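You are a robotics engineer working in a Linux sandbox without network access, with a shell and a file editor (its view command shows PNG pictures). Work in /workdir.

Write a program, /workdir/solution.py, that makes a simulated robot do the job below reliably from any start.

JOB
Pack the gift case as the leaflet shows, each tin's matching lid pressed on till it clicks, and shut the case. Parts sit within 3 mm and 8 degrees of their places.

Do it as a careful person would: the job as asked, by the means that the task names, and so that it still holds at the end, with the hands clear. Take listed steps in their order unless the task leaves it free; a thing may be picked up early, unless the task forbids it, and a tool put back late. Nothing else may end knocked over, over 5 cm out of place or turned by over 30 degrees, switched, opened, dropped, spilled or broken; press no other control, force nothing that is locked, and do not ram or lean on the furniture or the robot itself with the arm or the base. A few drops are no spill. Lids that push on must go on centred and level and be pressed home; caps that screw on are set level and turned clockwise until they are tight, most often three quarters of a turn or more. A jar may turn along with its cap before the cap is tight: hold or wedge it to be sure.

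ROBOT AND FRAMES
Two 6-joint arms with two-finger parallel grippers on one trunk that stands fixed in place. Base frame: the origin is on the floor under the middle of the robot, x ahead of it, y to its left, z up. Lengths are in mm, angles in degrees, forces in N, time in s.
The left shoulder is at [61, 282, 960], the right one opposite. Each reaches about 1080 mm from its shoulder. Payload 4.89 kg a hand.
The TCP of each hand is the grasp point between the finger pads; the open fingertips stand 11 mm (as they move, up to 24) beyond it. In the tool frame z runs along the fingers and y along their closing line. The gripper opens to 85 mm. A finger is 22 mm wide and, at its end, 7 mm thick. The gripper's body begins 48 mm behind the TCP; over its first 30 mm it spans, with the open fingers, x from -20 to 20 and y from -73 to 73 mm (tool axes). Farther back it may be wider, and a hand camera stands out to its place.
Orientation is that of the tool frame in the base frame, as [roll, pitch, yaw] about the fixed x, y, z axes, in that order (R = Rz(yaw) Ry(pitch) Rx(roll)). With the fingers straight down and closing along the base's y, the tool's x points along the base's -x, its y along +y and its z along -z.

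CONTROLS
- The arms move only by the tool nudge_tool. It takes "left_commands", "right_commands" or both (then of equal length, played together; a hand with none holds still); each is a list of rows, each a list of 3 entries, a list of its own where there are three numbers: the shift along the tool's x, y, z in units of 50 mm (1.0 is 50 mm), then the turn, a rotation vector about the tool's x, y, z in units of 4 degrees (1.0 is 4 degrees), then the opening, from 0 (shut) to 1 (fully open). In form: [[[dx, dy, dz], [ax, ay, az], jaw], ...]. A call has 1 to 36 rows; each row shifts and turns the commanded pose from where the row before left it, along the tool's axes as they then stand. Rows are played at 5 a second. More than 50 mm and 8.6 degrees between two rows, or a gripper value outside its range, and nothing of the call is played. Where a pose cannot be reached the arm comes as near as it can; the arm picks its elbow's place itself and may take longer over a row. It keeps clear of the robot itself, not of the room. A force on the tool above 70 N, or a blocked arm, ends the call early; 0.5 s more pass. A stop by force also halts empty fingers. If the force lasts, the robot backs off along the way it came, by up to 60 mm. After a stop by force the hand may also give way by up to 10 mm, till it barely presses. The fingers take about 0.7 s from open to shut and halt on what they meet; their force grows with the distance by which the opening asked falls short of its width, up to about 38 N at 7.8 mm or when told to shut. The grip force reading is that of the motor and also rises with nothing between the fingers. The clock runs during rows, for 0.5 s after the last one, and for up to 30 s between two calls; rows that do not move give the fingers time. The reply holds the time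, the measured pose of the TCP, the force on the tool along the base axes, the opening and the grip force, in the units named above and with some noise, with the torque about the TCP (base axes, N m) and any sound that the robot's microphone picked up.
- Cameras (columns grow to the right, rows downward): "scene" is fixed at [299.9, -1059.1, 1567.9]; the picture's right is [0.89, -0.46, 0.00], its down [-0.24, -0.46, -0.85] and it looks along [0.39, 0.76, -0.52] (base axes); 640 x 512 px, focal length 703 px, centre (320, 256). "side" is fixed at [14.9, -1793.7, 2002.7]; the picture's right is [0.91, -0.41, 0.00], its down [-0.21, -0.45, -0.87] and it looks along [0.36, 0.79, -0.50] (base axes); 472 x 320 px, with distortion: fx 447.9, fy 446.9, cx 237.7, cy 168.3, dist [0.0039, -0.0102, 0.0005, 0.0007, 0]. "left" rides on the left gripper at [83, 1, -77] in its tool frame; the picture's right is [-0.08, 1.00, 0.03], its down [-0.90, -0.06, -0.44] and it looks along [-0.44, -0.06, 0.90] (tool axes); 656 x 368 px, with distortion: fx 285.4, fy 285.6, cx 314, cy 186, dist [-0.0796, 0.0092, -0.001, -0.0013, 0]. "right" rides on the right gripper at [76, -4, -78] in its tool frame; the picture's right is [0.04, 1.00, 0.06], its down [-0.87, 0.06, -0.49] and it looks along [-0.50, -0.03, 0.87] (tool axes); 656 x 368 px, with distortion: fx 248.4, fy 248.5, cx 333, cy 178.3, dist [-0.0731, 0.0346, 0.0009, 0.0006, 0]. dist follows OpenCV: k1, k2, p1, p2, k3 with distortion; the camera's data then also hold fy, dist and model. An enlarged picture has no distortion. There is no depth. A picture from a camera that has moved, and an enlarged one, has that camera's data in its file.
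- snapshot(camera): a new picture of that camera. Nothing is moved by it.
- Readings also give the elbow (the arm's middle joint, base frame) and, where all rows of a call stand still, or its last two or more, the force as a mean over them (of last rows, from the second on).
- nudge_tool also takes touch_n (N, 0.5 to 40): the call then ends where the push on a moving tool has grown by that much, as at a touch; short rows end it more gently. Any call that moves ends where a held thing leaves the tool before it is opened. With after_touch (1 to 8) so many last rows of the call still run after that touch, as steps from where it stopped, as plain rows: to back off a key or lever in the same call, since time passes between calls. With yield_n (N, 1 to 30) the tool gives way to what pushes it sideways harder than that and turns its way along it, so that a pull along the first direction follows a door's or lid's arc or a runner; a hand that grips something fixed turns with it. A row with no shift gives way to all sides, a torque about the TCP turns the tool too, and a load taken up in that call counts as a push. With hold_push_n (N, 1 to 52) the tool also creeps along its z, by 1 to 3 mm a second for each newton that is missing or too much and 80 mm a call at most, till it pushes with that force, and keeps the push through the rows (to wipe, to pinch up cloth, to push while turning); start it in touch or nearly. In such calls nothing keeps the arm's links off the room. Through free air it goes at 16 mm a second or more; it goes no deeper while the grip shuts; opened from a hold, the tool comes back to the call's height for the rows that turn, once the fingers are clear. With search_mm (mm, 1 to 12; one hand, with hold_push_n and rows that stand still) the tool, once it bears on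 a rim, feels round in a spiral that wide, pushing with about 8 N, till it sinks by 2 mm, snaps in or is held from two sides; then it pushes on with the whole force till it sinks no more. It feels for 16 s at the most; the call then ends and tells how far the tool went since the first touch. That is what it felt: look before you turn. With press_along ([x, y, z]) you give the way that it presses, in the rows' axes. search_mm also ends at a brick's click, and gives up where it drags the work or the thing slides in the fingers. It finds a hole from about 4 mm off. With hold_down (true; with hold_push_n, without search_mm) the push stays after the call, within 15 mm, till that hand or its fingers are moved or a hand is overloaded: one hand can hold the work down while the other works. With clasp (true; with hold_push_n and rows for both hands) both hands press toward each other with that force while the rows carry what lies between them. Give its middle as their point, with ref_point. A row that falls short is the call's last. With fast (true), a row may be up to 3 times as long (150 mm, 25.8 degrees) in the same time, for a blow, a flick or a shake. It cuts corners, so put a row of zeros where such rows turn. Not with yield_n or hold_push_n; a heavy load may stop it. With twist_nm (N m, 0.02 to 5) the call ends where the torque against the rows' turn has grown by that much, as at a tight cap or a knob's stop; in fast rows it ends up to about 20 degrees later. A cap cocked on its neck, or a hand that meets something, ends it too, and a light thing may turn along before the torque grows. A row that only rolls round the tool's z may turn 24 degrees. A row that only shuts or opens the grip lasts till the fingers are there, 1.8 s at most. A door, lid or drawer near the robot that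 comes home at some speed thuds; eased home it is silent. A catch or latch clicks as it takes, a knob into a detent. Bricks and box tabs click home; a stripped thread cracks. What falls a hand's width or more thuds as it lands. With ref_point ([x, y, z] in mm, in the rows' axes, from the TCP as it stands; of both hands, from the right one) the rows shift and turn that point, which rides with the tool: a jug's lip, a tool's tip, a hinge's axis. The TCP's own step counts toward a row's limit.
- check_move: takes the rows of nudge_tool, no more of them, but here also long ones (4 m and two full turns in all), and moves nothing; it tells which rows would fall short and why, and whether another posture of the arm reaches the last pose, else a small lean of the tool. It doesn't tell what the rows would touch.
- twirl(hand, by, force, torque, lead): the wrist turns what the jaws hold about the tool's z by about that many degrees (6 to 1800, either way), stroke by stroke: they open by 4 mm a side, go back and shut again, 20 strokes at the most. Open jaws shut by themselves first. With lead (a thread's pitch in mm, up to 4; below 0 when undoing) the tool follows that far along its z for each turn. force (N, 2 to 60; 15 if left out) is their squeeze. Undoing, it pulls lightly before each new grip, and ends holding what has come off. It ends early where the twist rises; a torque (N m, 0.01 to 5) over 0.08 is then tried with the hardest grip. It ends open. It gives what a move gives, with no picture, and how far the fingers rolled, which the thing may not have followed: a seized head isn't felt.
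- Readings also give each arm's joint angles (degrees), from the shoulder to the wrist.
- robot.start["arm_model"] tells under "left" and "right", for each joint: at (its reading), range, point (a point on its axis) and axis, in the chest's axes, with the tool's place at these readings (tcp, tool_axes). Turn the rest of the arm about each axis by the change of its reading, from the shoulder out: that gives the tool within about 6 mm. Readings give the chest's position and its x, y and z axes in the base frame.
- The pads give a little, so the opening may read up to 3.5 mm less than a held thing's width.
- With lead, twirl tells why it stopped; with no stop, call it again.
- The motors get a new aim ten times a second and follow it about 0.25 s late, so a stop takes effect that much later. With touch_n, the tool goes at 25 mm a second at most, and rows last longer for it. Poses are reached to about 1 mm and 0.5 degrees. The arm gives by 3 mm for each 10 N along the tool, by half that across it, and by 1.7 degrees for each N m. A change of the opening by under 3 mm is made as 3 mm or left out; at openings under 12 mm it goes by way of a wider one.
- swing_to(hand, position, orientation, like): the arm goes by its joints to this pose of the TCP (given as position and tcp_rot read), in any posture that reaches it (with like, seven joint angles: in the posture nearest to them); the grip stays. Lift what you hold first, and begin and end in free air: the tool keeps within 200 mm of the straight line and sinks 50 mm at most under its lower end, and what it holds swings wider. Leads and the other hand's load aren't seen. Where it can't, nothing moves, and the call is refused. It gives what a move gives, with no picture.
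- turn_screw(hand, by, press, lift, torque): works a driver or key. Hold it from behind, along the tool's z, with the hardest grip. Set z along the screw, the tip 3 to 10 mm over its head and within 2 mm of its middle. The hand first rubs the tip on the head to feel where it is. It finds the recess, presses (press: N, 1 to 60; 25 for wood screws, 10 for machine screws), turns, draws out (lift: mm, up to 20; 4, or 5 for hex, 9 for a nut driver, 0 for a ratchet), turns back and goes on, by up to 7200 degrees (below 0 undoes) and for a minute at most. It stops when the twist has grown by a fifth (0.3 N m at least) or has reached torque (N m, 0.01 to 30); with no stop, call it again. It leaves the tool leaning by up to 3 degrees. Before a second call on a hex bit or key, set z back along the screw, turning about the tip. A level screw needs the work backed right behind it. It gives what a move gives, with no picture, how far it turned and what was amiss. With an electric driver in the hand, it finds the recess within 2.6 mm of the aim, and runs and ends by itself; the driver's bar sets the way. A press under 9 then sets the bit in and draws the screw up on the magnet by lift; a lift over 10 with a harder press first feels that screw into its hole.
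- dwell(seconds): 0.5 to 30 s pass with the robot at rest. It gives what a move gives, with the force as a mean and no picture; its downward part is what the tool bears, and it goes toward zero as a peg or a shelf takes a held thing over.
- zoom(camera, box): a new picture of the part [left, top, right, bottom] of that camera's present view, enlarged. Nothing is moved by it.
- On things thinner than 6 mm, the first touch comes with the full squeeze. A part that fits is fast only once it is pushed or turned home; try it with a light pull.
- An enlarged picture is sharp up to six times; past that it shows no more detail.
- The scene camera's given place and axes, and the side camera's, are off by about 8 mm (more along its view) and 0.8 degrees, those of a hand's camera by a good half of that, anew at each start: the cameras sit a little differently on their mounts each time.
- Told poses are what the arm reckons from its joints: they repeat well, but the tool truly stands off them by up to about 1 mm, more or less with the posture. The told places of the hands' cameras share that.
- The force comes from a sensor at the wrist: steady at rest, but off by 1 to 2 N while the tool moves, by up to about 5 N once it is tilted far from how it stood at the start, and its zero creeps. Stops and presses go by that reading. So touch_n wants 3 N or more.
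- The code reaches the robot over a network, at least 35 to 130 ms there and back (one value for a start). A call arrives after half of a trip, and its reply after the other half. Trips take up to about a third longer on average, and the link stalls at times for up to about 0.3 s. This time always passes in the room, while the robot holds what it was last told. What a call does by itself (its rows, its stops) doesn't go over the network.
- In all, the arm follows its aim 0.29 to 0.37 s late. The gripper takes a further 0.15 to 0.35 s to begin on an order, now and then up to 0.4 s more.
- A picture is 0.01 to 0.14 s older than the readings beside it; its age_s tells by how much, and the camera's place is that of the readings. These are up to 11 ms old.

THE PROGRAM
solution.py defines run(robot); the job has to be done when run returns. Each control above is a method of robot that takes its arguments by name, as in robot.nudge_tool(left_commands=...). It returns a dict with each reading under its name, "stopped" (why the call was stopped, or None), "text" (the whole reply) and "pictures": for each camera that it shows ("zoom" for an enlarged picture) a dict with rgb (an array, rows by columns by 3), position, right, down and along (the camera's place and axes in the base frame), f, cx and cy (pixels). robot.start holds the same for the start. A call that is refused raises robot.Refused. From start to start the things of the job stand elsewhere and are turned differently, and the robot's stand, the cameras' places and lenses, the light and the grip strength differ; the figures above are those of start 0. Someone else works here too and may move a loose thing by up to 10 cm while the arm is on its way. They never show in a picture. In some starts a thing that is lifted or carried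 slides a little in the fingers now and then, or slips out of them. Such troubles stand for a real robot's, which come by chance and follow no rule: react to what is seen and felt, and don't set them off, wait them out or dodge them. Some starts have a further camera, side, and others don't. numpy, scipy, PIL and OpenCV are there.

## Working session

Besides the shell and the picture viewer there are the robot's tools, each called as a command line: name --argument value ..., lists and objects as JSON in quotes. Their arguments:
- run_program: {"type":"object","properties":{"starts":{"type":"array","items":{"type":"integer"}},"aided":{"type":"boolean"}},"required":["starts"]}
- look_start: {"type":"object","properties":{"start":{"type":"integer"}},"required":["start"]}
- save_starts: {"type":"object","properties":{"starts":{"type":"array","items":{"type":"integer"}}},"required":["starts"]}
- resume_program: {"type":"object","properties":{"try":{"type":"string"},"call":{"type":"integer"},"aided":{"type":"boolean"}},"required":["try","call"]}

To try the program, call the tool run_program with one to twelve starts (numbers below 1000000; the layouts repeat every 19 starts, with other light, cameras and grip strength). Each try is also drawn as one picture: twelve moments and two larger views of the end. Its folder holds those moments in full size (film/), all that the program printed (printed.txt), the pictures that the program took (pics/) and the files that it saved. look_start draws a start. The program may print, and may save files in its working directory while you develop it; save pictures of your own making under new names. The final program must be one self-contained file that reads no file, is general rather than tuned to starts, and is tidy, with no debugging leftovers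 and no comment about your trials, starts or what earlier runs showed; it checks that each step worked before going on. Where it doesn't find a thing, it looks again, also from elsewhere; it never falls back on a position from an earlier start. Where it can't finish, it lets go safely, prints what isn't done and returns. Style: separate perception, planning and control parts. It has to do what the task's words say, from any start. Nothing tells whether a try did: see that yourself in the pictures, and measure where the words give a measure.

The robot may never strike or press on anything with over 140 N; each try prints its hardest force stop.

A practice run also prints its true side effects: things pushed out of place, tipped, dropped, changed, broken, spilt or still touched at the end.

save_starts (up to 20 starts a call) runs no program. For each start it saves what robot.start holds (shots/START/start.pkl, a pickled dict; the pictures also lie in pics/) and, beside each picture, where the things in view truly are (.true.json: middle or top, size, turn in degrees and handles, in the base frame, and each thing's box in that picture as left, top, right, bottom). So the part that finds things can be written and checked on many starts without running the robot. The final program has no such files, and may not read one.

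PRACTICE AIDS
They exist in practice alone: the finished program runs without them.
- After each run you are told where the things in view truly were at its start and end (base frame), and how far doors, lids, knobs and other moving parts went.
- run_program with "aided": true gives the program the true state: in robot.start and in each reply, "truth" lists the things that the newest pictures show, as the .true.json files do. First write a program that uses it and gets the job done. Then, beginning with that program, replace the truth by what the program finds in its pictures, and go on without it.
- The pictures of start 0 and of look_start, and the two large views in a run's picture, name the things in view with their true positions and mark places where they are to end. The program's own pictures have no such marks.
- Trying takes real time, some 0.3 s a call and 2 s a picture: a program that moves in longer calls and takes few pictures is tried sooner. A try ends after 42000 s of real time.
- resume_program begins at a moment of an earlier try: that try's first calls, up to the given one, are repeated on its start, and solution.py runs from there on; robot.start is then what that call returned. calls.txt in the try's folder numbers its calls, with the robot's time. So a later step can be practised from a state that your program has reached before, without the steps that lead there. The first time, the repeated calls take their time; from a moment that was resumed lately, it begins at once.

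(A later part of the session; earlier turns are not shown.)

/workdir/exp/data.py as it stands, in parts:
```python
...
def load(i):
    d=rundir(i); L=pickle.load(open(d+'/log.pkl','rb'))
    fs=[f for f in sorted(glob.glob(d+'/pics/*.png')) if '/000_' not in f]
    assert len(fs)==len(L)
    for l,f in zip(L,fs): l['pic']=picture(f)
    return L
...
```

```bash
cd /workdir && cat > exp/t51.py <<'E'
"""true end places (from the run replies) against the pockets: case x y z yaw | 5 tins | infuser | timer | scoop x y z yaw | z of tins, lids, infuser, timer"""
import numpy as np
D={200:"839 -64 748 -4 781 -6 843 -10 905 -15 776 -68 838 -72 901 -77 901 -132 807 -124 761 -4 762 781 761 764",
201:"786 6 759 -98 854 65 845 -2 835 -68 787 73 779 7 770 -60 711 -58 725 46 773 83 774 794 773 776",
202:"762 -221 755 155 795 -296 739 -270 683 -244 821 -240 765 -214 709 -188 726 -138 812 -178 768 155 769 787 768 771",
203:"892 98 753 165 943 21 876 38 808 57 961 87 893 106 827 123 837 183 940 155 768 165 769 789 768 771",
204:"853 404 757 -71 886 487 908 424 930 362 823 466 846 402 866 338 814 314 780 412 772 -70 773 793 772 775",
205:"782 -64 748 -2 716 0 785 -4 854 -6 714 -69 783 -72 853 -75 855 -137 749 -131 763 -3 764 784 763 766",
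206:"880 116 751 91 823 49 822 116 821 180 888 51 888 115 887 181 945 188 946 86 765 -90 766 785 765 768",
207:"711 -180 745 -179 783 -239 713 -240 643 -242 781 -169 712 -171 641 -172 633 -111 740 -108 760 2 761 782 760 763",
208:"756 -64 743 -99 826 -8 815 -75 804 -140 759 4 749 -63 738 -130 678 -126 695 -23 757 -99 758 779 757 761",
209:"762 146 750 -83 810 214 817 152 825 90 748 208 755 145 762 83 709 71 698 167 763 96 764 783 763 766",
210:"788 166 750 -74 823 240 840 180 858 121 763 224 780 163 798 103 747 82 719 175 763 106 764 783 763 766",
211:"783 77 746 -96 845 133 838 72 831 10 782 141 775 78 770 16 714 15 725 112 759 -96 760 779 759 762"}
N=np.array([(-66,58),(0,58),(66,58),(-66,-8),(0,-8),(66,-8),(72,-66),(-30,-66)],float)
for k,t in D.items():
    v=np.array(t.split(),float); a=np.radians(v[3]); R=np.array([[np.cos(a),-np.sin(a)],[np.sin(a),np.cos(a)]])
    L=(v[4:20].reshape(8,2)-v[:2])@R; s=(L*N).sum()/(N*N).sum()
    dz=np.r_[v[20],v[22:]]-v[2]-s*np.array([14,15,34,14,17])
    print(k,'scale %.3f'%s,'worst xy %.1f'%np.linalg.norm(L-s*N,axis=1).max(),'dz scoop,tin,lid,inf,timer',dz.round(1),'scoop turn',abs((v[21]-v[3]+90)%180-90))
E
python exp/t51.py; head -c 1200 runs/032_start208/calls.txt; echo; for r in runs/03[12]_start*; do echo -n "$r snaps $(grep -ci snap[^s] $r/calls.txt) ; "; done; ls runs/032_start208/pics | head -40 | tr '\n' ' '
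```

```text
200 scale 0.940 worst xy 1.8 dz scoop,tin,lid,inf,timer [-0.2 -0.1  1.  -0.2  0. ] scoop turn 0.0
201 scale 1.014 worst xy 1.8 dz scoop,tin,lid,inf,timer [-0.2 -0.2  0.5 -0.2 -0.2] scoop turn 1.0
202 scale 0.930 worst xy 1.6 dz scoop,tin,lid,inf,timer [-0.   0.1  0.4 -0.   0.2] scoop turn 0.0
203 scale 1.048 worst xy 1.7 dz scoop,tin,lid,inf,timer [0.3 0.3 0.4 0.3 0.2] scoop turn 0.0
204 scale 1.011 worst xy 2.0 dz scoop,tin,lid,inf,timer [0.9 0.8 1.6 0.9 0.8] scoop turn 1.0
205 scale 1.048 worst xy 2.2 dz scoop,tin,lid,inf,timer [0.3 0.3 0.4 0.3 0.2] scoop turn 1.0
206 scale 0.994 worst xy 1.3 dz scoop,tin,lid,inf,timer [0.1 0.1 0.2 0.1 0.1] scoop turn 1.0
207 scale 1.059 worst xy 2.2 dz scoop,tin,lid,inf,timer [ 0.2  0.1  1.   0.2 -0. ] scoop turn 1.0
208 scale 1.022 worst xy 1.8 dz scoop,tin,lid,inf,timer [-0.3 -0.3  1.2 -0.3  0.6] scoop turn 0.0
209 scale 0.947 worst xy 1.6 dz scoop,tin,lid,inf,timer [-0.3 -0.2  0.8 -0.3 -0.1] scoop turn 1.0
210 scale 0.948 worst xy 1.5 dz scoop,tin,lid,inf,timer [-0.3 -0.2  0.8 -0.3 -0.1] scoop turn 0.0
211 scale 0.946 worst xy 1.2 dz scoop,tin,lid,inf,timer [-0.2 -0.2  0.8 -0.2 -0.1] scoop turn 0.0
1 1.7 s nudge_tool
2 3.7 s nudge_tool
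3 7.4 s nudge_tool
4 10.3 s nudge_tool
5 10.4 s snapshot
6 13.4 s nudge_tool
7 13.5 s snapshot
8 16.6 s nudge_tool
9 16.7 s snapshot
10 19.6 s nudge_tool
11 19.7 s snapshot
12 24.0 s nudge_tool
13 26.3 s nudge_tool
14 26.4 s snapshot
15 29.4 s nudge_tool
16 29.4 s snapshot
17 32.6 s nudge_tool
18 32.7 s snapshot
19 35.6 s nudge_tool
20 35.7 s snapshot
21 69.7 s nudge_tool
22 71.2 s nudge_tool
23 75.0 s nudge_tool
24 75.1 s snapshot
25 76.2 s nudge_tool
26 80.6 s nudge_tool
27 80.7 s snapshot
28 83.1 s nudge_tool
29 91.9 s nudge_tool
30 94.2 s nudge_tool
31 94.3 s snapshot
32 96.4 s nudge_tool
33 99.7 s nudge_tool
34 101.2 s nudge_tool
35 103.1 s nudge_tool
36 103.2 s snapshot
37 106.2 s nudge_tool
38 107.7 s nudge_tool
39 107.8 s snapshot
40 112.0 s nudge_tool
41 112.1 s snapshot
42 114.5 s nudge_tool
43 120.2 s nudge_tool
44 120.2 s snapshot
45 122.3 s nudge_tool
46 123.4 s nudge_tool
47 124.6 s nudge_tool
48 125.7 s nudge_tool
49 129.0 s nudge_tool
50 130.3 s nudge_tool
51 132.2 s nudge_tool
52 132.3 s snapshot
53 136.1 s nudge_tool
54 137.6 s nudge_tool
55 137.7 s snapshot
56 141.9 s nudge_tool
57 142.0 s snapshot
58 144.5 s nudge_tool
59 14
runs/031_start200 snaps 0 ; runs/031_start201 snaps 0 ; runs/031_start202 snaps 0 ; runs/031_start203 snaps 0 ; runs/031_start204 snaps 0 ; runs/032_start205 snaps 0 ; runs/032_start206 snaps 0 ; runs/032_start207 snaps 0 ; runs/032_start208 snaps 0 ; runs/032_start209 snaps 0 ; runs/032_start210 snaps 0 ; runs/032_start211 snaps 0 ; 000_left.json 000_left.png 000_right.json 000_right.png 000_scene.json 000_scene.png 000_side.json 000_side.png 006_left.json 006_left.png 009_left.json 009_left.png 011_left.json 011_left.png 014_left.json 014_left.png 018_right.json 018_right.png 020_right.json 020_right.png 023_right.json 023_right.png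 025_right.json 025_right.png 031_left.json 031_left.png 035_left.json 035_left.png 040_left.json 040_left.png 046_left.json 046_left.png 050_left.json 050_left.png 053_left.json 053_left.png 057_left.json 057_left.png 066_left.json 066_left.png 
```

```bash
cd /workdir && python - <<'E'
from PIL import Image, ImageDraw
import glob
fs=sorted(glob.glob('runs/03[12]_start*'))
M=Image.new('RGB',(4*400,3*320))
for i,f in enumerate(fs):
    im=Image.open(sorted(glob.glob(f+'/film/*.png'))[-1]).convert('RGB'); im.thumbnail((400,320)); ImageDraw.Draw(im).text((4,4),f[-3:],fill='red'); M.paste(im,(i%4*400,i//4*320))
M.save('view/ends.png')
E
```

```text
(no output)
```

View /workdir/view/ends.png

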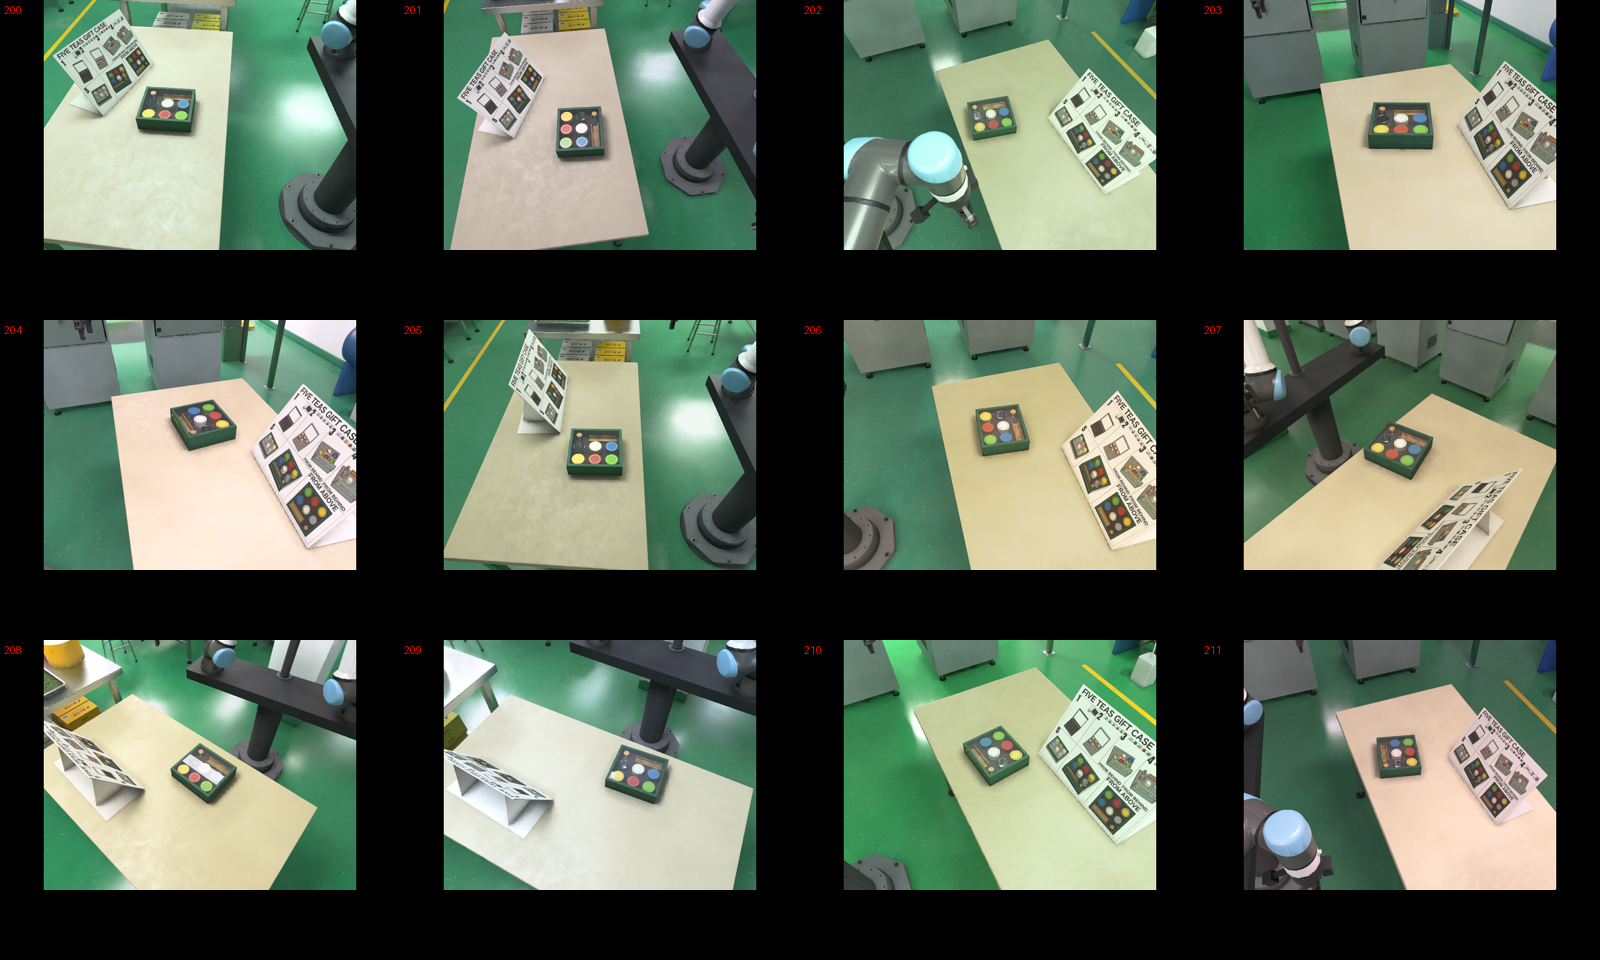

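```bash
cd /workdir && sed -n 20,75p runs/032_start211/calls.txt | awk '{printf "%s:%s%s ",$1,$2,substr($4,1,1)}'; echo; echo; sed -n 50,115p runs/032_start208/calls.txt | awk '{printf "%s:%s%s ",$1,$2,substr($4,1,1)}'; echo; python - <<'E'
import json,glob
for r,a,b in(('211',8,20),('208',12,26)):
    fs=[f for f in sorted(glob.glob('runs/032_start%s/pics/*.json'%r)) if '/000_' not in f][a:b]
    for f in fs:
        d=json.load(open(f)); print(r,f.split('/')[-1],d['position'],[round(x,2) for x in d['along']])
E
```

```text
20:34.3s 21:68.3n 22:69.8n 23:75.2n 24:75.2s 25:79.8n 26:79.8s 27:82.1n 28:90.6n 29:92.5n 30:92.5s 31:100.3n 32:100.3s 33:108.3n 34:108.3s 35:113.1n 36:115.3n 37:116.8n 38:118.2n 39:121.1n 40:126.9n 41:131.8n 42:131.8s 43:136.2n 44:136.3s 45:170.8n 46:170.9s 47:170.9z 48:175.3n 49:175.4s 50:175.5z 51:184.9n 52:186.1n 53:191.0n 54:192.8n 55:192.8s 56:197.2n 57:197.2s 58:201.6n 59:204.7n 60:204.8s 61:205.9n 62:209.9n 63:209.9s 64:212.4n 65:218.2n 66:218.2s 67:220.1n 68:221.2n 69:222.3n 70:225.5n 71:227.2n 72:228.9n 73:229.0s 74:236.2n 75:237.7n 

50:130.3n 51:132.2n 52:132.3s 53:136.1n 54:137.6n 55:137.7s 56:141.9n 57:142.0s 58:144.5n 59:149.4n 60:151.5n 61:153.0n 62:154.4n 63:157.4n 64:160.7n 65:162.5n 66:162.6s 67:167.2n 68:167.2s 69:182.2n 70:182.3s 71:182.4z 72:187.0n 73:187.1s 74:187.2z 75:194.4n 76:199.5n 77:199.6s 78:204.2n 79:204.3s 80:209.2n 81:212.2n 82:212.2s 83:216.4n 84:216.5s 85:218.9n 86:227.1n 87:227.2s 88:229.3n 89:232.7n 90:234.2n 91:236.1n 92:236.2s 93:241.4n 94:242.9n 95:249.1n 96:249.2s 97:250.6n 98:254.7n 99:254.8s 100:257.2n 101:265.8n 102:268.5n 103:268.6s 104:270.7n 105:274.0n 106:275.6n 107:277.5n 108:277.6s 109:281.4n 110:282.9n 111:283.0s 112:287.2n 113:287.3s 114:289.9n 115:295.2n 
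211 031_left.json [951.6, 262.7, 961.5] [-0.01, -0.45, -0.89]
211 033_left.json [945.8, 212.4, 889.1] [-0.01, -0.45, -0.89]
211 039_left.json [798.0, 107.1, 937.6] [-0.27, -0.36, -0.89]
211 042_left.json [771.6, 36.9, 932.7] [0.06, 0.47, -0.88]
211 045_left.json [798.5, 109.5, 939.5] [-0.28, -0.37, -0.89]
211 055_right.json [660.9, -36.5, 1069.5] [0.34, -0.15, -0.93]
211 058_right.json [706.5, -159.1, 1069.8] [0.15, 0.35, -0.92]
211 061_right.json [611.2, -21.9, 916.5] [0.68, -0.27, -0.68]
211 062_zoom.json [611.2, -21.9, 916.5] [0.68, -0.27, -0.68]
211 064_right.json [690.2, -208.4, 916.0] [0.28, 0.68, -0.68]
211 065_zoom.json [690.2, -208.4, 916.0] [0.28, 0.68, -0.68]
211 071_left.json [744.9, 164.1, 1066.7] [0.14, -0.36, -0.92]
208 050_left.json [729.5, 130.2, 936.3] [0.38, -0.12, -0.92]
208 053_left.json [729.1, 129.0, 858.5] [0.38, -0.11, -0.92]
208 057_left.json [707.0, 60.2, 911.1] [0.23, -0.33, -0.92]
208 066_left.json [709.0, 59.8, 934.4] [0.22, -0.33, -0.92]
208 070_left.json [732.3, 234.0, 930.5] [0.47, -0.04, -0.88]
208 072_left.json [732.3, 235.0, 854.1] [0.47, -0.04, -0.88]
208 084_left.json [736.8, 222.0, 1066.0] [0.07, -0.31, -0.95]
208 086_left.json [681.2, 139.7, 1065.8] [0.31, 0.07, -0.95]
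208 089_left.json [712.3, 278.7, 924.0] [0.2, -0.66, -0.73]
208 090_zoom.json [712.3, 278.6, 924.0] [0.2, -0.66, -0.73]
208 092_left.json [624.0, 113.9, 923.3] [0.66, 0.19, -0.73]
208 093_zoom.json [624.0, 113.9, 923.3] [0.66, 0.19, -0.73]
208 097_right.json [684.3, -31.7, 1070.4] [0.31, -0.13, -0.94]
208 099_right.json [722.7, -134.9, 1070.9] [0.14, 0.31, -0.94]
```

```bash
cd /workdir && python - <<'E'
from PIL import Image, ImageDraw
M=Image.new('RGB',(2*656,2*368))
for i,n in enumerate(('033','039','042','045')):
    im=Image.open('runs/032_start211/pics/%s_left.png'%n).convert('RGB'); ImageDraw.Draw(im).text((4,4),n,fill='red'); M.paste(im,(i%2*656,i//2*368))
M.save('view/m.png')
E
```

```text
(no output)
```

View /workdir/view/m.png

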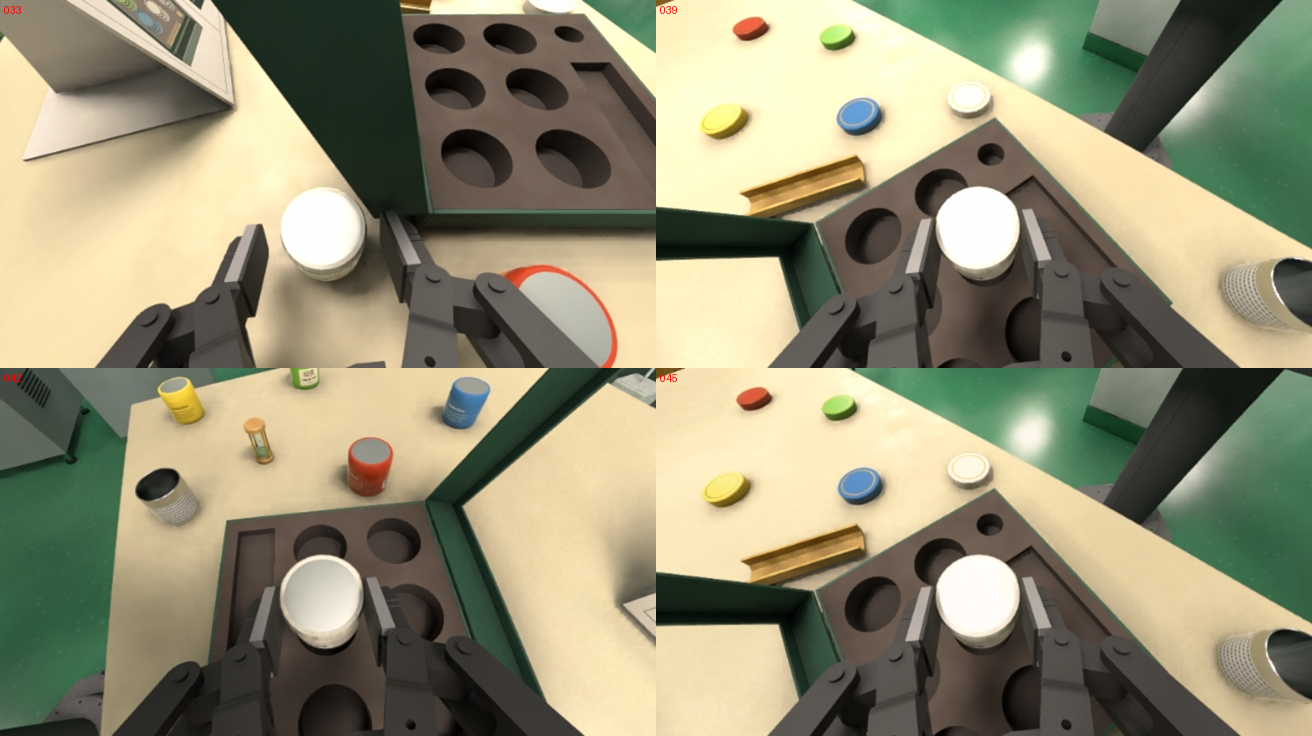

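run_program --starts '[212,213,214,215,216,217,218]'

```text
start 212: the program ran to its end; ended at 719 s after 325 calls; force stops 0; side effects: none; picture: runs/033_start212/film.png
truly, at the start (base frame, mm): gift case middle [794.0, 146.0, 748.0], turned -101.0 degrees; gift tin middle [756.0, 476.0, 757.0], turned -146.0 degrees; gift tin middle [827.0, 480.0, 757.0], turned -110.0 degrees; gift tin middle [675.0, 436.0, 757.0], turned 106.0 degrees; gift tin middle [969.0, 295.0, 757.0], turned -74.0 degrees; gift tin middle [644.0, 342.0, 757.0], turned -50.0 degrees; tea infuser middle [875.0, 413.0, 756.0], turned -162.0 degrees; sand timer middle [815.0, 319.0, 759.0], turned -51.0 degrees; bamboo scoop middle [981.0, -106.0, 743.0], turned 129.0 degrees; gift tin lid middle [792.0, -188.0, 740.0], turned -33.0 degrees; gift tin lid middle [874.0, -97.0, 740.0], turned -175.0 degrees; gift tin lid middle [906.0, -169.0, 740.0], turned 180.0 degrees; gift tin lid middle [688.0, -58.0, 740.0], turned -94.0 degrees; gift tin lid middle [794.0, -63.0, 740.0], turned -126.0 degrees
truly, at the end (base frame, mm): gift case middle [794.0, 146.0, 748.0], turned -101.0 degrees; gift tin middle [867.0, 200.0, 763.0], turned -138.0 degrees; gift tin middle [853.0, 134.0, 763.0], turned -91.0 degrees; gift tin middle [839.0, 69.0, 763.0], turned 55.0 degrees; gift tin middle [801.0, 212.0, 763.0], turned 4.0 degrees; gift tin middle [787.0, 147.0, 763.0], turned -74.0 degrees; tea infuser middle [774.0, 81.0, 762.0], turned 137.0 degrees; sand timer middle [714.0, 87.0, 765.0], turned -63.0 degrees; bamboo scoop middle [736.0, 189.0, 762.0], turned -101.0 degrees; gift tin lid middle [867.0, 200.0, 783.0], turned 24.0 degrees; gift tin lid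 middle [853.0, 134.0, 783.0], turned -157.0 degrees; gift tin lid middle [839.0, 69.0, 783.0], turned -142.0 degrees; gift tin lid middle [801.0, 212.0, 783.0], turned -25.0 degrees; gift tin lid middle [787.0, 147.0, 783.0], turned -77.0 degrees
truly, parts that move: gift case lid turns from 0 (shut) to 110 (open) degrees: 110 at the start, -0 to 110 on the way, -0 at the end
The green lid: it is not where it should be.
The case is packed and shut.

start 213: the program ran to its end; ended at 862 s after 360 calls; force stops 0; side effects: none; picture: runs/033_start213/film.png
truly, at the start (base frame, mm): gift case middle [863.0, -71.0, 754.0], turned 90.0 degrees; gift tin middle [864.0, 217.0, 762.0], turned -10.0 degrees; gift tin middle [691.0, 187.0, 762.0], turned 138.0 degrees; gift tin middle [951.0, 261.0, 762.0], turned -161.0 degrees; gift tin middle [866.0, 364.0, 762.0], turned -98.0 degrees; gift tin middle [688.0, 254.0, 762.0], turned -92.0 degrees; tea infuser middle [722.0, 354.0, 761.0], turned 77.0 degrees; sand timer middle [881.0, 119.0, 764.0], turned -6.0 degrees; bamboo scoop middle [821.0, -289.0, 749.0], turned 174.0 degrees; gift tin lid middle [850.0, -411.0, 746.0], turned 169.0 degrees; gift tin lid middle [660.0, -147.0, 746.0], turned -164.0 degrees; gift tin lid middle [737.0, -424.0, 746.0], turned 39.0 degrees; gift tin lid middle [669.0, -401.0, 746.0], turned -136.0 degrees; gift tin lid middle [672.0, -300.0, 746.0], turned 170.0 degrees; gift case lid middle [710.0, -72.0, 849.0], turned to 110.0 degrees (shut 0.0, open 110.0)
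truly, at the end (base frame, mm): gift case middle [863.0, -71.0, 754.0], turned 90.0 degrees; gift tin middle [807.0, -135.0, 768.0], turned 121.0 degrees; gift tin middle [806.0, -70.0, 768.0], turned 8.0 degrees; gift tin middle [806.0, -5.0, 768.0], turned 49.0 degrees; gift tin middle [871.0, -135.0, 768.0], turned 174.0 degrees; gift tin middle [872.0, -71.0, 768.0], turned 8.0 degrees; tea infuser middle [871.0, -5.0, 767.0], turned 28.0 degrees; sand timer middle [928.0, 0.0, 770.0], turned 74.0 degrees; bamboo scoop middle [928.0, -100.0, 767.0], turned -90.0 degrees; gift tin lid middle [807.0, -135.0, 788.0], turned -41.0 degrees; gift tin lid middle [806.0, -70.0, 788.0], turned -43.0 degrees; gift tin lid middle [806.0, -5.0, 788.0], turned -146.0 degrees; gift tin lid middle [871.0, -135.0, 788.0], turned -76.0 degrees; gift tin lid middle [872.0, -71.0, 788.0], turned -151.0 degrees
truly, parts that move: gift case lid turns from 0 (shut) to 110 (open) degrees: 110 at the start, -0 to 110 on the way, -0 at the end
The blue tin: it is not where it should be.
The yellow lid: it slipped out of the fingers.
The case is packed and shut.

start 214: the program ran to its end; ended at 676 s after 305 calls; force stops 0; side effects: none; picture: runs/033_start214/film.png
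truly, at the start (base frame, mm): gift case middle [860.0, -186.0, 743.0], turned 63.0 degrees; gift tin middle [627.0, 113.0, 751.0], turned 146.0 degrees; gift tin middle [717.0, 102.0, 751.0], turned -72.0 degrees; gift tin middle [847.0, 76.0, 751.0], turned -96.0 degrees; gift tin middle [980.0, 121.0, 751.0], turned 161.0 degrees; gift tin middle [693.0, -23.0, 751.0], turned -161.0 degrees; tea infuser middle [605.0, -3.0, 750.0], turned 153.0 degrees; sand timer middle [971.0, 37.0, 753.0], turned -166.0 degrees; bamboo scoop middle [803.0, -483.0, 738.0], turned 25.0 degrees; gift tin lid middle [603.0, -542.0, 735.0], turned 47.0 degrees; gift tin lid middle [695.0, -479.0, 735.0], turned -33.0 degrees; gift tin lid middle [773.0, -341.0, 735.0], turned 94.0 degrees; gift tin lid middle [549.0, -403.0, 735.0], turned -39.0 degrees; gift tin lid middle [648.0, -365.0, 735.0], turned -8.0 degrees; gift case lid middle [728.0, -120.0, 834.0], turned to 110.0 degrees (shut 0.0, open 110.0)
truly, at the end (base frame, mm): gift case middle [866.0, -182.0, 743.0], turned 64.0 degrees; gift tin middle [789.0, -214.0, 757.0], turned -129.0 degrees; gift tin middle [816.0, -158.0, 757.0], turned 12.0 degrees; gift tin middle [844.0, -102.0, 757.0], turned 28.0 degrees; gift tin middle [844.0, -242.0, 757.0], turned 115.0 degrees; gift tin middle [873.0, -185.0, 757.0], turned -117.0 degrees; tea infuser middle [901.0, -130.0, 756.0], turned 48.0 degrees; sand timer middle [952.0, -148.0, 759.0], turned -143.0 degrees; bamboo scoop middle [910.0, -237.0, 756.0], turned -116.0 degrees; gift tin lid middle [789.0, -214.0, 776.0], turned 91.0 degrees; gift tin lid middle [816.0, -158.0, 776.0], turned 1.0 degrees; gift tin lid middle [844.0, -102.0, 776.0], turned -152.0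 degrees; gift tin lid middle [844.0, -242.0, 776.0], turned -6.0 degrees; gift tin lid middle [873.0, -185.0, 776.0], turned 16.0 degrees
truly, parts that move: gift case lid turns from 0 (shut) to 110 (open) degrees: 110 at the start, -0 to 110 on the way, -0 at the end
The case is packed and shut.

start 215: the program ran to its end; ended at 599 s after 276 calls; force stops 0; side effects: none; picture: runs/033_start215/film.png
truly, at the start (base frame, mm): gift case middle [886.0, 110.0, 747.0], turned -40.0 degrees; gift tin middle [666.0, 477.0, 756.0], turned -71.0 degrees; gift tin middle [708.0, 402.0, 756.0], turned -23.0 degrees; gift tin middle [765.0, 494.0, 756.0], turned 47.0 degrees; gift tin middle [647.0, 45.0, 756.0], turned 46.0 degrees; gift tin middle [654.0, 356.0, 756.0], turned 20.0 degrees; tea infuser middle [837.0, 384.0, 755.0], turned 103.0 degrees; sand timer middle [667.0, 303.0, 758.0], turned 142.0 degrees; bamboo scoop middle [673.0, -183.0, 742.0], turned -78.0 degrees; gift tin lid middle [713.0, -295.0, 739.0], turned -157.0 degrees; gift tin lid middle [924.0, -145.0, 739.0], turned -22.0 degrees; gift tin lid middle [763.0, -128.0, 739.0], turned -46.0 degrees; gift tin lid middle [709.0, -59.0, 739.0], turned -23.0 degrees; gift tin lid middle [922.0, -263.0, 739.0], turned 27.0 degrees
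truly, at the end (base frame, mm): gift case middle [887.0, 109.0, 747.0], turned -40.0 degrees; gift tin middle [874.0, 195.0, 762.0], turned -81.0 degrees; gift tin middle [924.0, 154.0, 762.0], turned -20.0 degrees; gift tin middle [974.0, 111.0, 762.0], turned 58.0 degrees; gift tin middle [832.0, 146.0, 762.0], turned 56.0 degrees; gift tin middle [882.0, 103.0, 762.0], turned -40.0 degrees; tea infuser middle [933.0, 61.0, 761.0], turned 93.0 degrees; sand timer middle [899.0, 13.0, 764.0], turned -118.0 degrees; bamboo scoop middle [822.0, 78.0, 761.0], turned -40.0 degrees; gift tin lid middle [874.0, 195.0, 781.0], turned -28.0 degrees; gift tin lid middle [924.0, 154.0, 781.0], turned 8.0 degrees; gift tin lid middle [974.0, 111.0, 781.0], turned -2.0 degrees; gift tin lid middle [832.0, 146.0, 781.0], turned 7.0 degrees; gift tin lid middle [882.0, 103.0, 781.0], turned 51.0 degrees
truly, parts that move: gift case lid turns from 0 (shut) to 110 (open) degrees: 110 at the start, -0 to 110 on the way, -0 at the end
The case is packed and shut.

start 216: the program ran to its end; ended at 848 s after 363 calls; force stops 0; side effects: none; picture: runs/033_start216/film.png
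truly, at the start (base frame, mm): gift case middle [852.0, -84.0, 742.0], turned -112.0 degrees; gift tin middle [910.0, 105.0, 751.0], turned -104.0 degrees; gift tin middle [826.0, 99.0, 751.0], turned 32.0 degrees; gift tin middle [723.0, 219.0, 751.0], turned 17.0 degrees; gift tin middle [686.0, 55.0, 751.0], turned -47.0 degrees; gift tin middle [691.0, 126.0, 751.0], turned 23.0 degrees; tea infuser middle [816.0, 236.0, 750.0], turned 13.0 degrees; sand timer middle [669.0, -105.0, 753.0], turned -142.0 degrees; bamboo scoop middle [760.0, -281.0, 737.0], turned -114.0 degrees; gift tin lid middle [754.0, -416.0, 734.0], turned -73.0 degrees; gift tin lid middle [582.0, -531.0, 734.0], turned 29.0 degrees; gift tin lid middle [674.0, -376.0, 734.0], turned 166.0 degrees; gift tin lid middle [715.0, -491.0, 734.0], turned -176.0 degrees; gift tin lid middle [867.0, -256.0, 734.0], turned -67.0 degrees
truly, at the end (base frame, mm): gift case middle [852.0, -84.0, 742.0], turned -112.0 degrees; gift tin middle [934.0, -44.0, 758.0], turned -159.0 degrees; gift tin middle [908.0, -106.0, 758.0], turned 28.0 degrees; gift tin middle [883.0, -168.0, 758.0], turned -26.0 degrees; gift tin middle [871.0, -18.0, 758.0], turned -59.0 degrees; gift tin middle [845.0, -81.0, 758.0], turned 1.0 degrees; tea infuser middle [820.0, -142.0, 756.0], turned -49.0 degrees; sand timer middle [763.0, -127.0, 760.0], turned -144.0 degrees; bamboo scoop middle [803.0, -30.0, 756.0], turned -112.0 degrees; gift tin lid middle [934.0, -44.0, 778.0], turned -45.0 degrees; gift tin lid middle [908.0, -106.0, 778.0], turned 75.0 degrees; gift tin lid middle [883.0, -168.0, 778.0], turned -167.0 degrees; gift tin lid middle [871.0, -18.0, 778.0], turned -129.0 degrees; gift tin lid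 middle [845.0, -81.0, 778.0], turned -120.0 degrees
truly, parts that move: gift case lid turns from 0 (shut) to 110 (open) degrees: 110 at the start, -0 to 110 on the way, -0 at the end
The red tin: it slipped out of the fingers.
The green tin: it is not where it should be.
The case is packed and shut.

start 217: the program ran to its end; ended at 679 s after 308 calls; force stops 0; side effects: none; picture: runs/033_start217/film.png
truly, at the start (base frame, mm): gift case middle [855.0, 169.0, 754.0], turned -158.0 degrees; gift tin middle [730.0, 315.0, 762.0], turned 55.0 degrees; gift tin middle [738.0, 402.0, 762.0], turned 93.0 degrees; gift tin middle [674.0, 545.0, 762.0], turned -74.0 degrees; gift tin middle [643.0, 348.0, 762.0], turned 136.0 degrees; gift tin middle [887.0, 390.0, 762.0], turned 96.0 degrees; tea infuser middle [717.0, 506.0, 761.0], turned -165.0 degrees; sand timer middle [610.0, 386.0, 764.0], turned 0.0 degrees; bamboo scoop middle [922.0, -103.0, 749.0], turned -121.0 degrees; gift tin lid middle [688.0, -134.0, 746.0], turned 106.0 degrees; gift tin lid middle [688.0, 167.0, 746.0], turned 179.0 degrees; gift tin lid middle [612.0, 229.0, 746.0], turned 120.0 degrees; gift tin lid middle [850.0, -257.0, 746.0], turned -40.0 degrees; gift tin lid middle [710.0, -216.0, 746.0], turned 16.0 degrees; gift case lid middle [909.0, 36.0, 843.0], turned to 110.0 degrees (shut 0.0, open 110.0)
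truly, at the end (base frame, mm): gift case middle [855.0, 169.0, 754.0], turned -158.0 degrees; gift tin middle [932.0, 143.0, 768.0], turned 27.0 degrees; gift tin middle [876.0, 120.0, 768.0], turned -25.0 degrees; gift tin middle [820.0, 96.0, 768.0], turned -113.0 degrees; gift tin middle [909.0, 200.0, 768.0], turned 128.0 degrees; gift tin middle [852.0, 176.0, 768.0], turned 78.0 degrees; tea infuser middle [796.0, 154.0, 767.0], turned -123.0 degrees; sand timer middle [771.0, 200.0, 770.0], turned -18.0 degrees; bamboo scoop middle [859.0, 236.0, 767.0], turned -157.0 degrees; gift tin lid middle [932.0, 143.0, 786.0], turned 108.0 degrees; gift tin lid middle [876.0, 120.0, 786.0], turned 81.0 degrees; gift tin lid middle [820.0, 96.0, 786.0], turned 22.0 degrees; gift tin lid middle [909.0, 200.0, 786.0], turned -8.0 degrees; gift tin lid middle [852.0, 176.0, 786.0], turned 39.0 degrees
truly, parts that move: gift case lid turns from 0 (shut) to 110 (open) degrees: 110 at the start, -0 to 110 on the way, -0 at the end
The case is packed and shut.

start 218: the program ran to its end; ended at 870 s after 372 calls; force stops 0; side effects: none; picture: runs/033_start218/film.png
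truly, at the start (base frame, mm): gift case middle [833.0, 53.0, 744.0], turned 86.0 degrees; gift tin middle [791.0, 319.0, 752.0], turned 179.0 degrees; gift tin middle [720.0, 351.0, 752.0], turned -125.0 degrees; gift tin middle [726.0, 256.0, 752.0], turned 178.0 degrees; gift tin middle [974.0, 222.0, 752.0], turned 67.0 degrees; gift tin middle [872.0, 254.0, 752.0], turned 42.0 degrees; tea infuser middle [949.0, 421.0, 751.0], turned -179.0 degrees; sand timer middle [914.0, 314.0, 754.0], turned 151.0 degrees; bamboo scoop middle [914.0, -264.0, 739.0], turned -105.0 degrees; gift tin lid middle [651.0, -133.0, 736.0], turned 156.0 degrees; gift tin lid middle [914.0, -161.0, 736.0], turned -38.0 degrees; gift tin lid middle [736.0, -261.0, 736.0], turned 130.0 degrees; gift tin lid middle [619.0, -398.0, 736.0], turned 124.0 degrees; gift tin lid middle [754.0, -361.0, 736.0], turned 118.0 degrees; gift case lid middle [686.0, 64.0, 835.0], turned to 110.0 degrees (shut 0.0, open 110.0)
truly, at the end (base frame, mm): gift case middle [833.0, 53.0, 744.0], turned 86.0 degrees; gift tin middle [773.0, -6.0, 758.0], turned -46.0 degrees; gift tin middle [777.0, 57.0, 758.0], turned 0.0 degrees; gift tin middle [782.0, 119.0, 758.0], turned -15.0 degrees; gift tin middle [837.0, -11.0, 758.0], turned -18.0 degrees; gift tin middle [842.0, 52.0, 758.0], turned 28.0 degrees; tea infuser middle [845.0, 114.0, 757.0], turned 126.0 degrees; sand timer middle [901.0, 116.0, 760.0], turned 136.0 degrees; bamboo scoop middle [893.0, 20.0, 757.0], turned -94.0 degrees; gift tin lid middle [773.0, -6.0, 777.0], turned -78.0 degrees; gift tin lid middle [777.0, 57.0, 777.0], turned 127.0 degrees; gift tin lid middle [782.0, 119.0, 777.0], turned -101.0 degrees; gift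 tin lid middle [837.0, -11.0, 777.0], turned 113.0 degrees; gift tin lid middle [842.0, 52.0, 777.0], turned 83.0 degrees
truly, parts that move: gift case lid turns from 0 (shut) to 110 (open) degrees: 110 at the start, -0 to 110 on the way, -0 at the end
The yellow tin: it slipped out of the fingers.
The blue lid: it slipped out of the fingers.
The blue lid: it slipped out of the fingers.
The case is packed and shut.
```

```bash
cd /workdir && python - <<'E'
s=open('exp/t51.py').read()
new='''D={212:"794 146 748 -101 867 200 853 134 839 69 801 212 787 147 774 81 714 87 736 189 762 -101 763 783 762 765",
213:"863 -71 754 90 807 -135 806 -70 806 -5 871 -135 872 -71 871 -5 928 0 928 -100 767 -90 768 788 767 770",
214:"866 -182 743 64 789 -214 816 -158 844 -102 844 -242 873 -185 901 -130 952 -148 910 -237 756 -116 757 776 756 759",
215:"887 109 747 -40 874 195 924 154 974 111 832 146 882 103 933 61 899 13 822 78 761 -40 762 781 761 764",
216:"852 -84 742 -112 934 -44 908 -106 883 -168 871 -18 845 -81 820 -142 763 -127 803 -30 756 -112 758 778 756 760",
217:"855 169 754 -158 932 143 876 120 820 96 909 200 852 176 796 154 771 200 859 236 767 -157 768 786 767 770",
218:"833 53 744 86 773 -6 777 57 782 119 837 -11 842 52 845 114 901 116 893 20 757 -94 758 777 757 760"}
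'''
exec(s.replace('N=np.array([(-66',new+'N=np.array([(-66'))
from PIL import Image, ImageDraw
import glob
M=Image.new('RGB',(4*400,2*260))
for i,f in enumerate(sorted(glob.glob('runs/033_start*'))):
    im=Image.open(sorted(glob.glob(f+'/film/*.png'))[-1]).convert('RGB'); im.thumbnail((400,320)); ImageDraw.Draw(im).text((4,4),f[-3:],fill='red'); M.paste(im,(i%4*400,i//4*260))
M.save('view/ends.png')
E
md5sum solution.py runs/033_start218/solution.py runs/031_start200/solution.py; grep -n "^import\|^from" solution.py
```

```text
212 scale 1.017 worst xy 2.6 dz scoop,tin,lid,inf,timer [-0.2 -0.3  0.4 -0.2 -0.3] scoop turn 0.0
213 scale 0.983 worst xy 1.3 dz scoop,tin,lid,inf,timer [-0.8 -0.7  0.6 -0.8 -0.7] scoop turn 0.0
214 scale 0.952 worst xy 1.8 dz scoop,tin,lid,inf,timer [-0.3 -0.3  0.6 -0.3 -0.2] scoop turn 0.0
215 scale 0.993 worst xy 1.0 dz scoop,tin,lid,inf,timer [0.1 0.1 0.2 0.1 0.1] scoop turn 0.0
216 scale 1.020 worst xy 2.0 dz scoop,tin,lid,inf,timer [-0.3  0.7  1.3 -0.3  0.7] scoop turn 0.0
217 scale 0.922 worst xy 1.5 dz scoop,tin,lid,inf,timer [0.1 0.2 0.6 0.1 0.3] scoop turn 1.0
218 scale 0.952 worst xy 1.5 dz scoop,tin,lid,inf,timer [-0.3 -0.3  0.6 -0.3 -0.2] scoop turn 0.0
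32b027967aaee03fa5469b71f52bef6b  solution.py
32b027967aaee03fa5469b71f52bef6b  runs/033_start218/solution.py
32b027967aaee03fa5469b71f52bef6b  runs/031_start200/solution.py
6:import itertools
7:from collections import Counter
8:from contextlib import contextmanager
9:from dataclasses import dataclass, replace
10:from functools import cache
12:import cv2
13:import numpy as np
14:from scipy.sparse import csr_array
15:from scipy.sparse.csgraph import dijkstra
16:from scipy.spatial import KDTree
17:from scipy.spatial.transform import Rotation
```

View /workdir/view/ends.png

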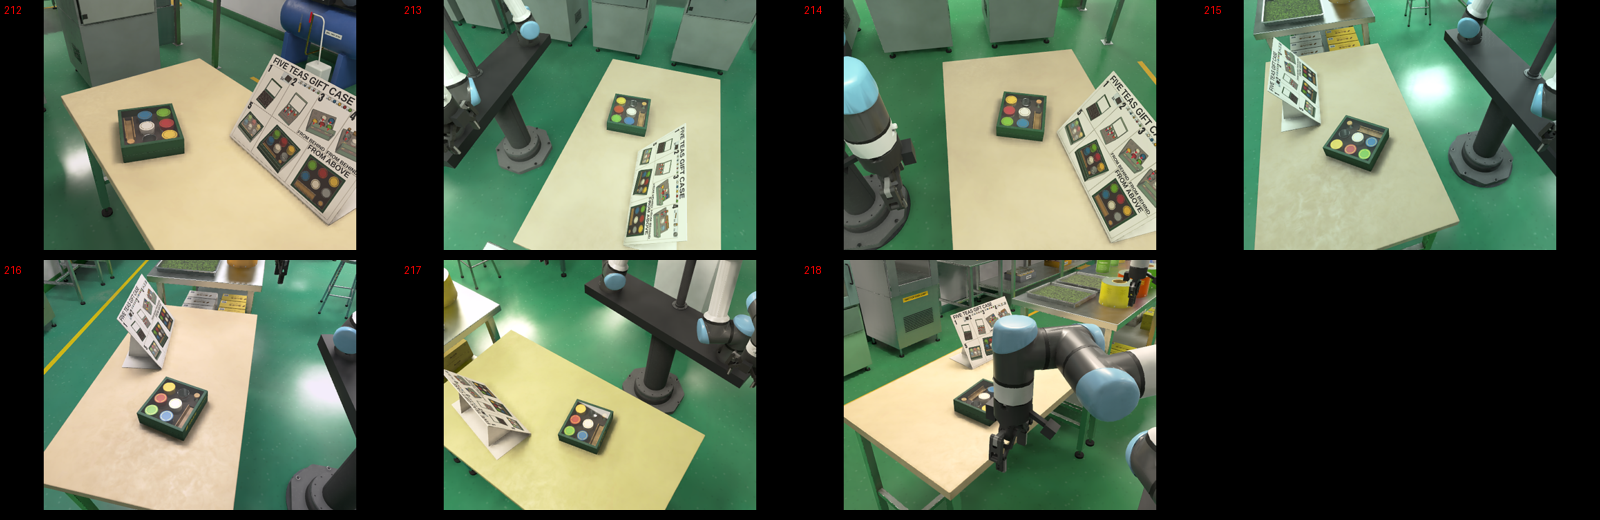

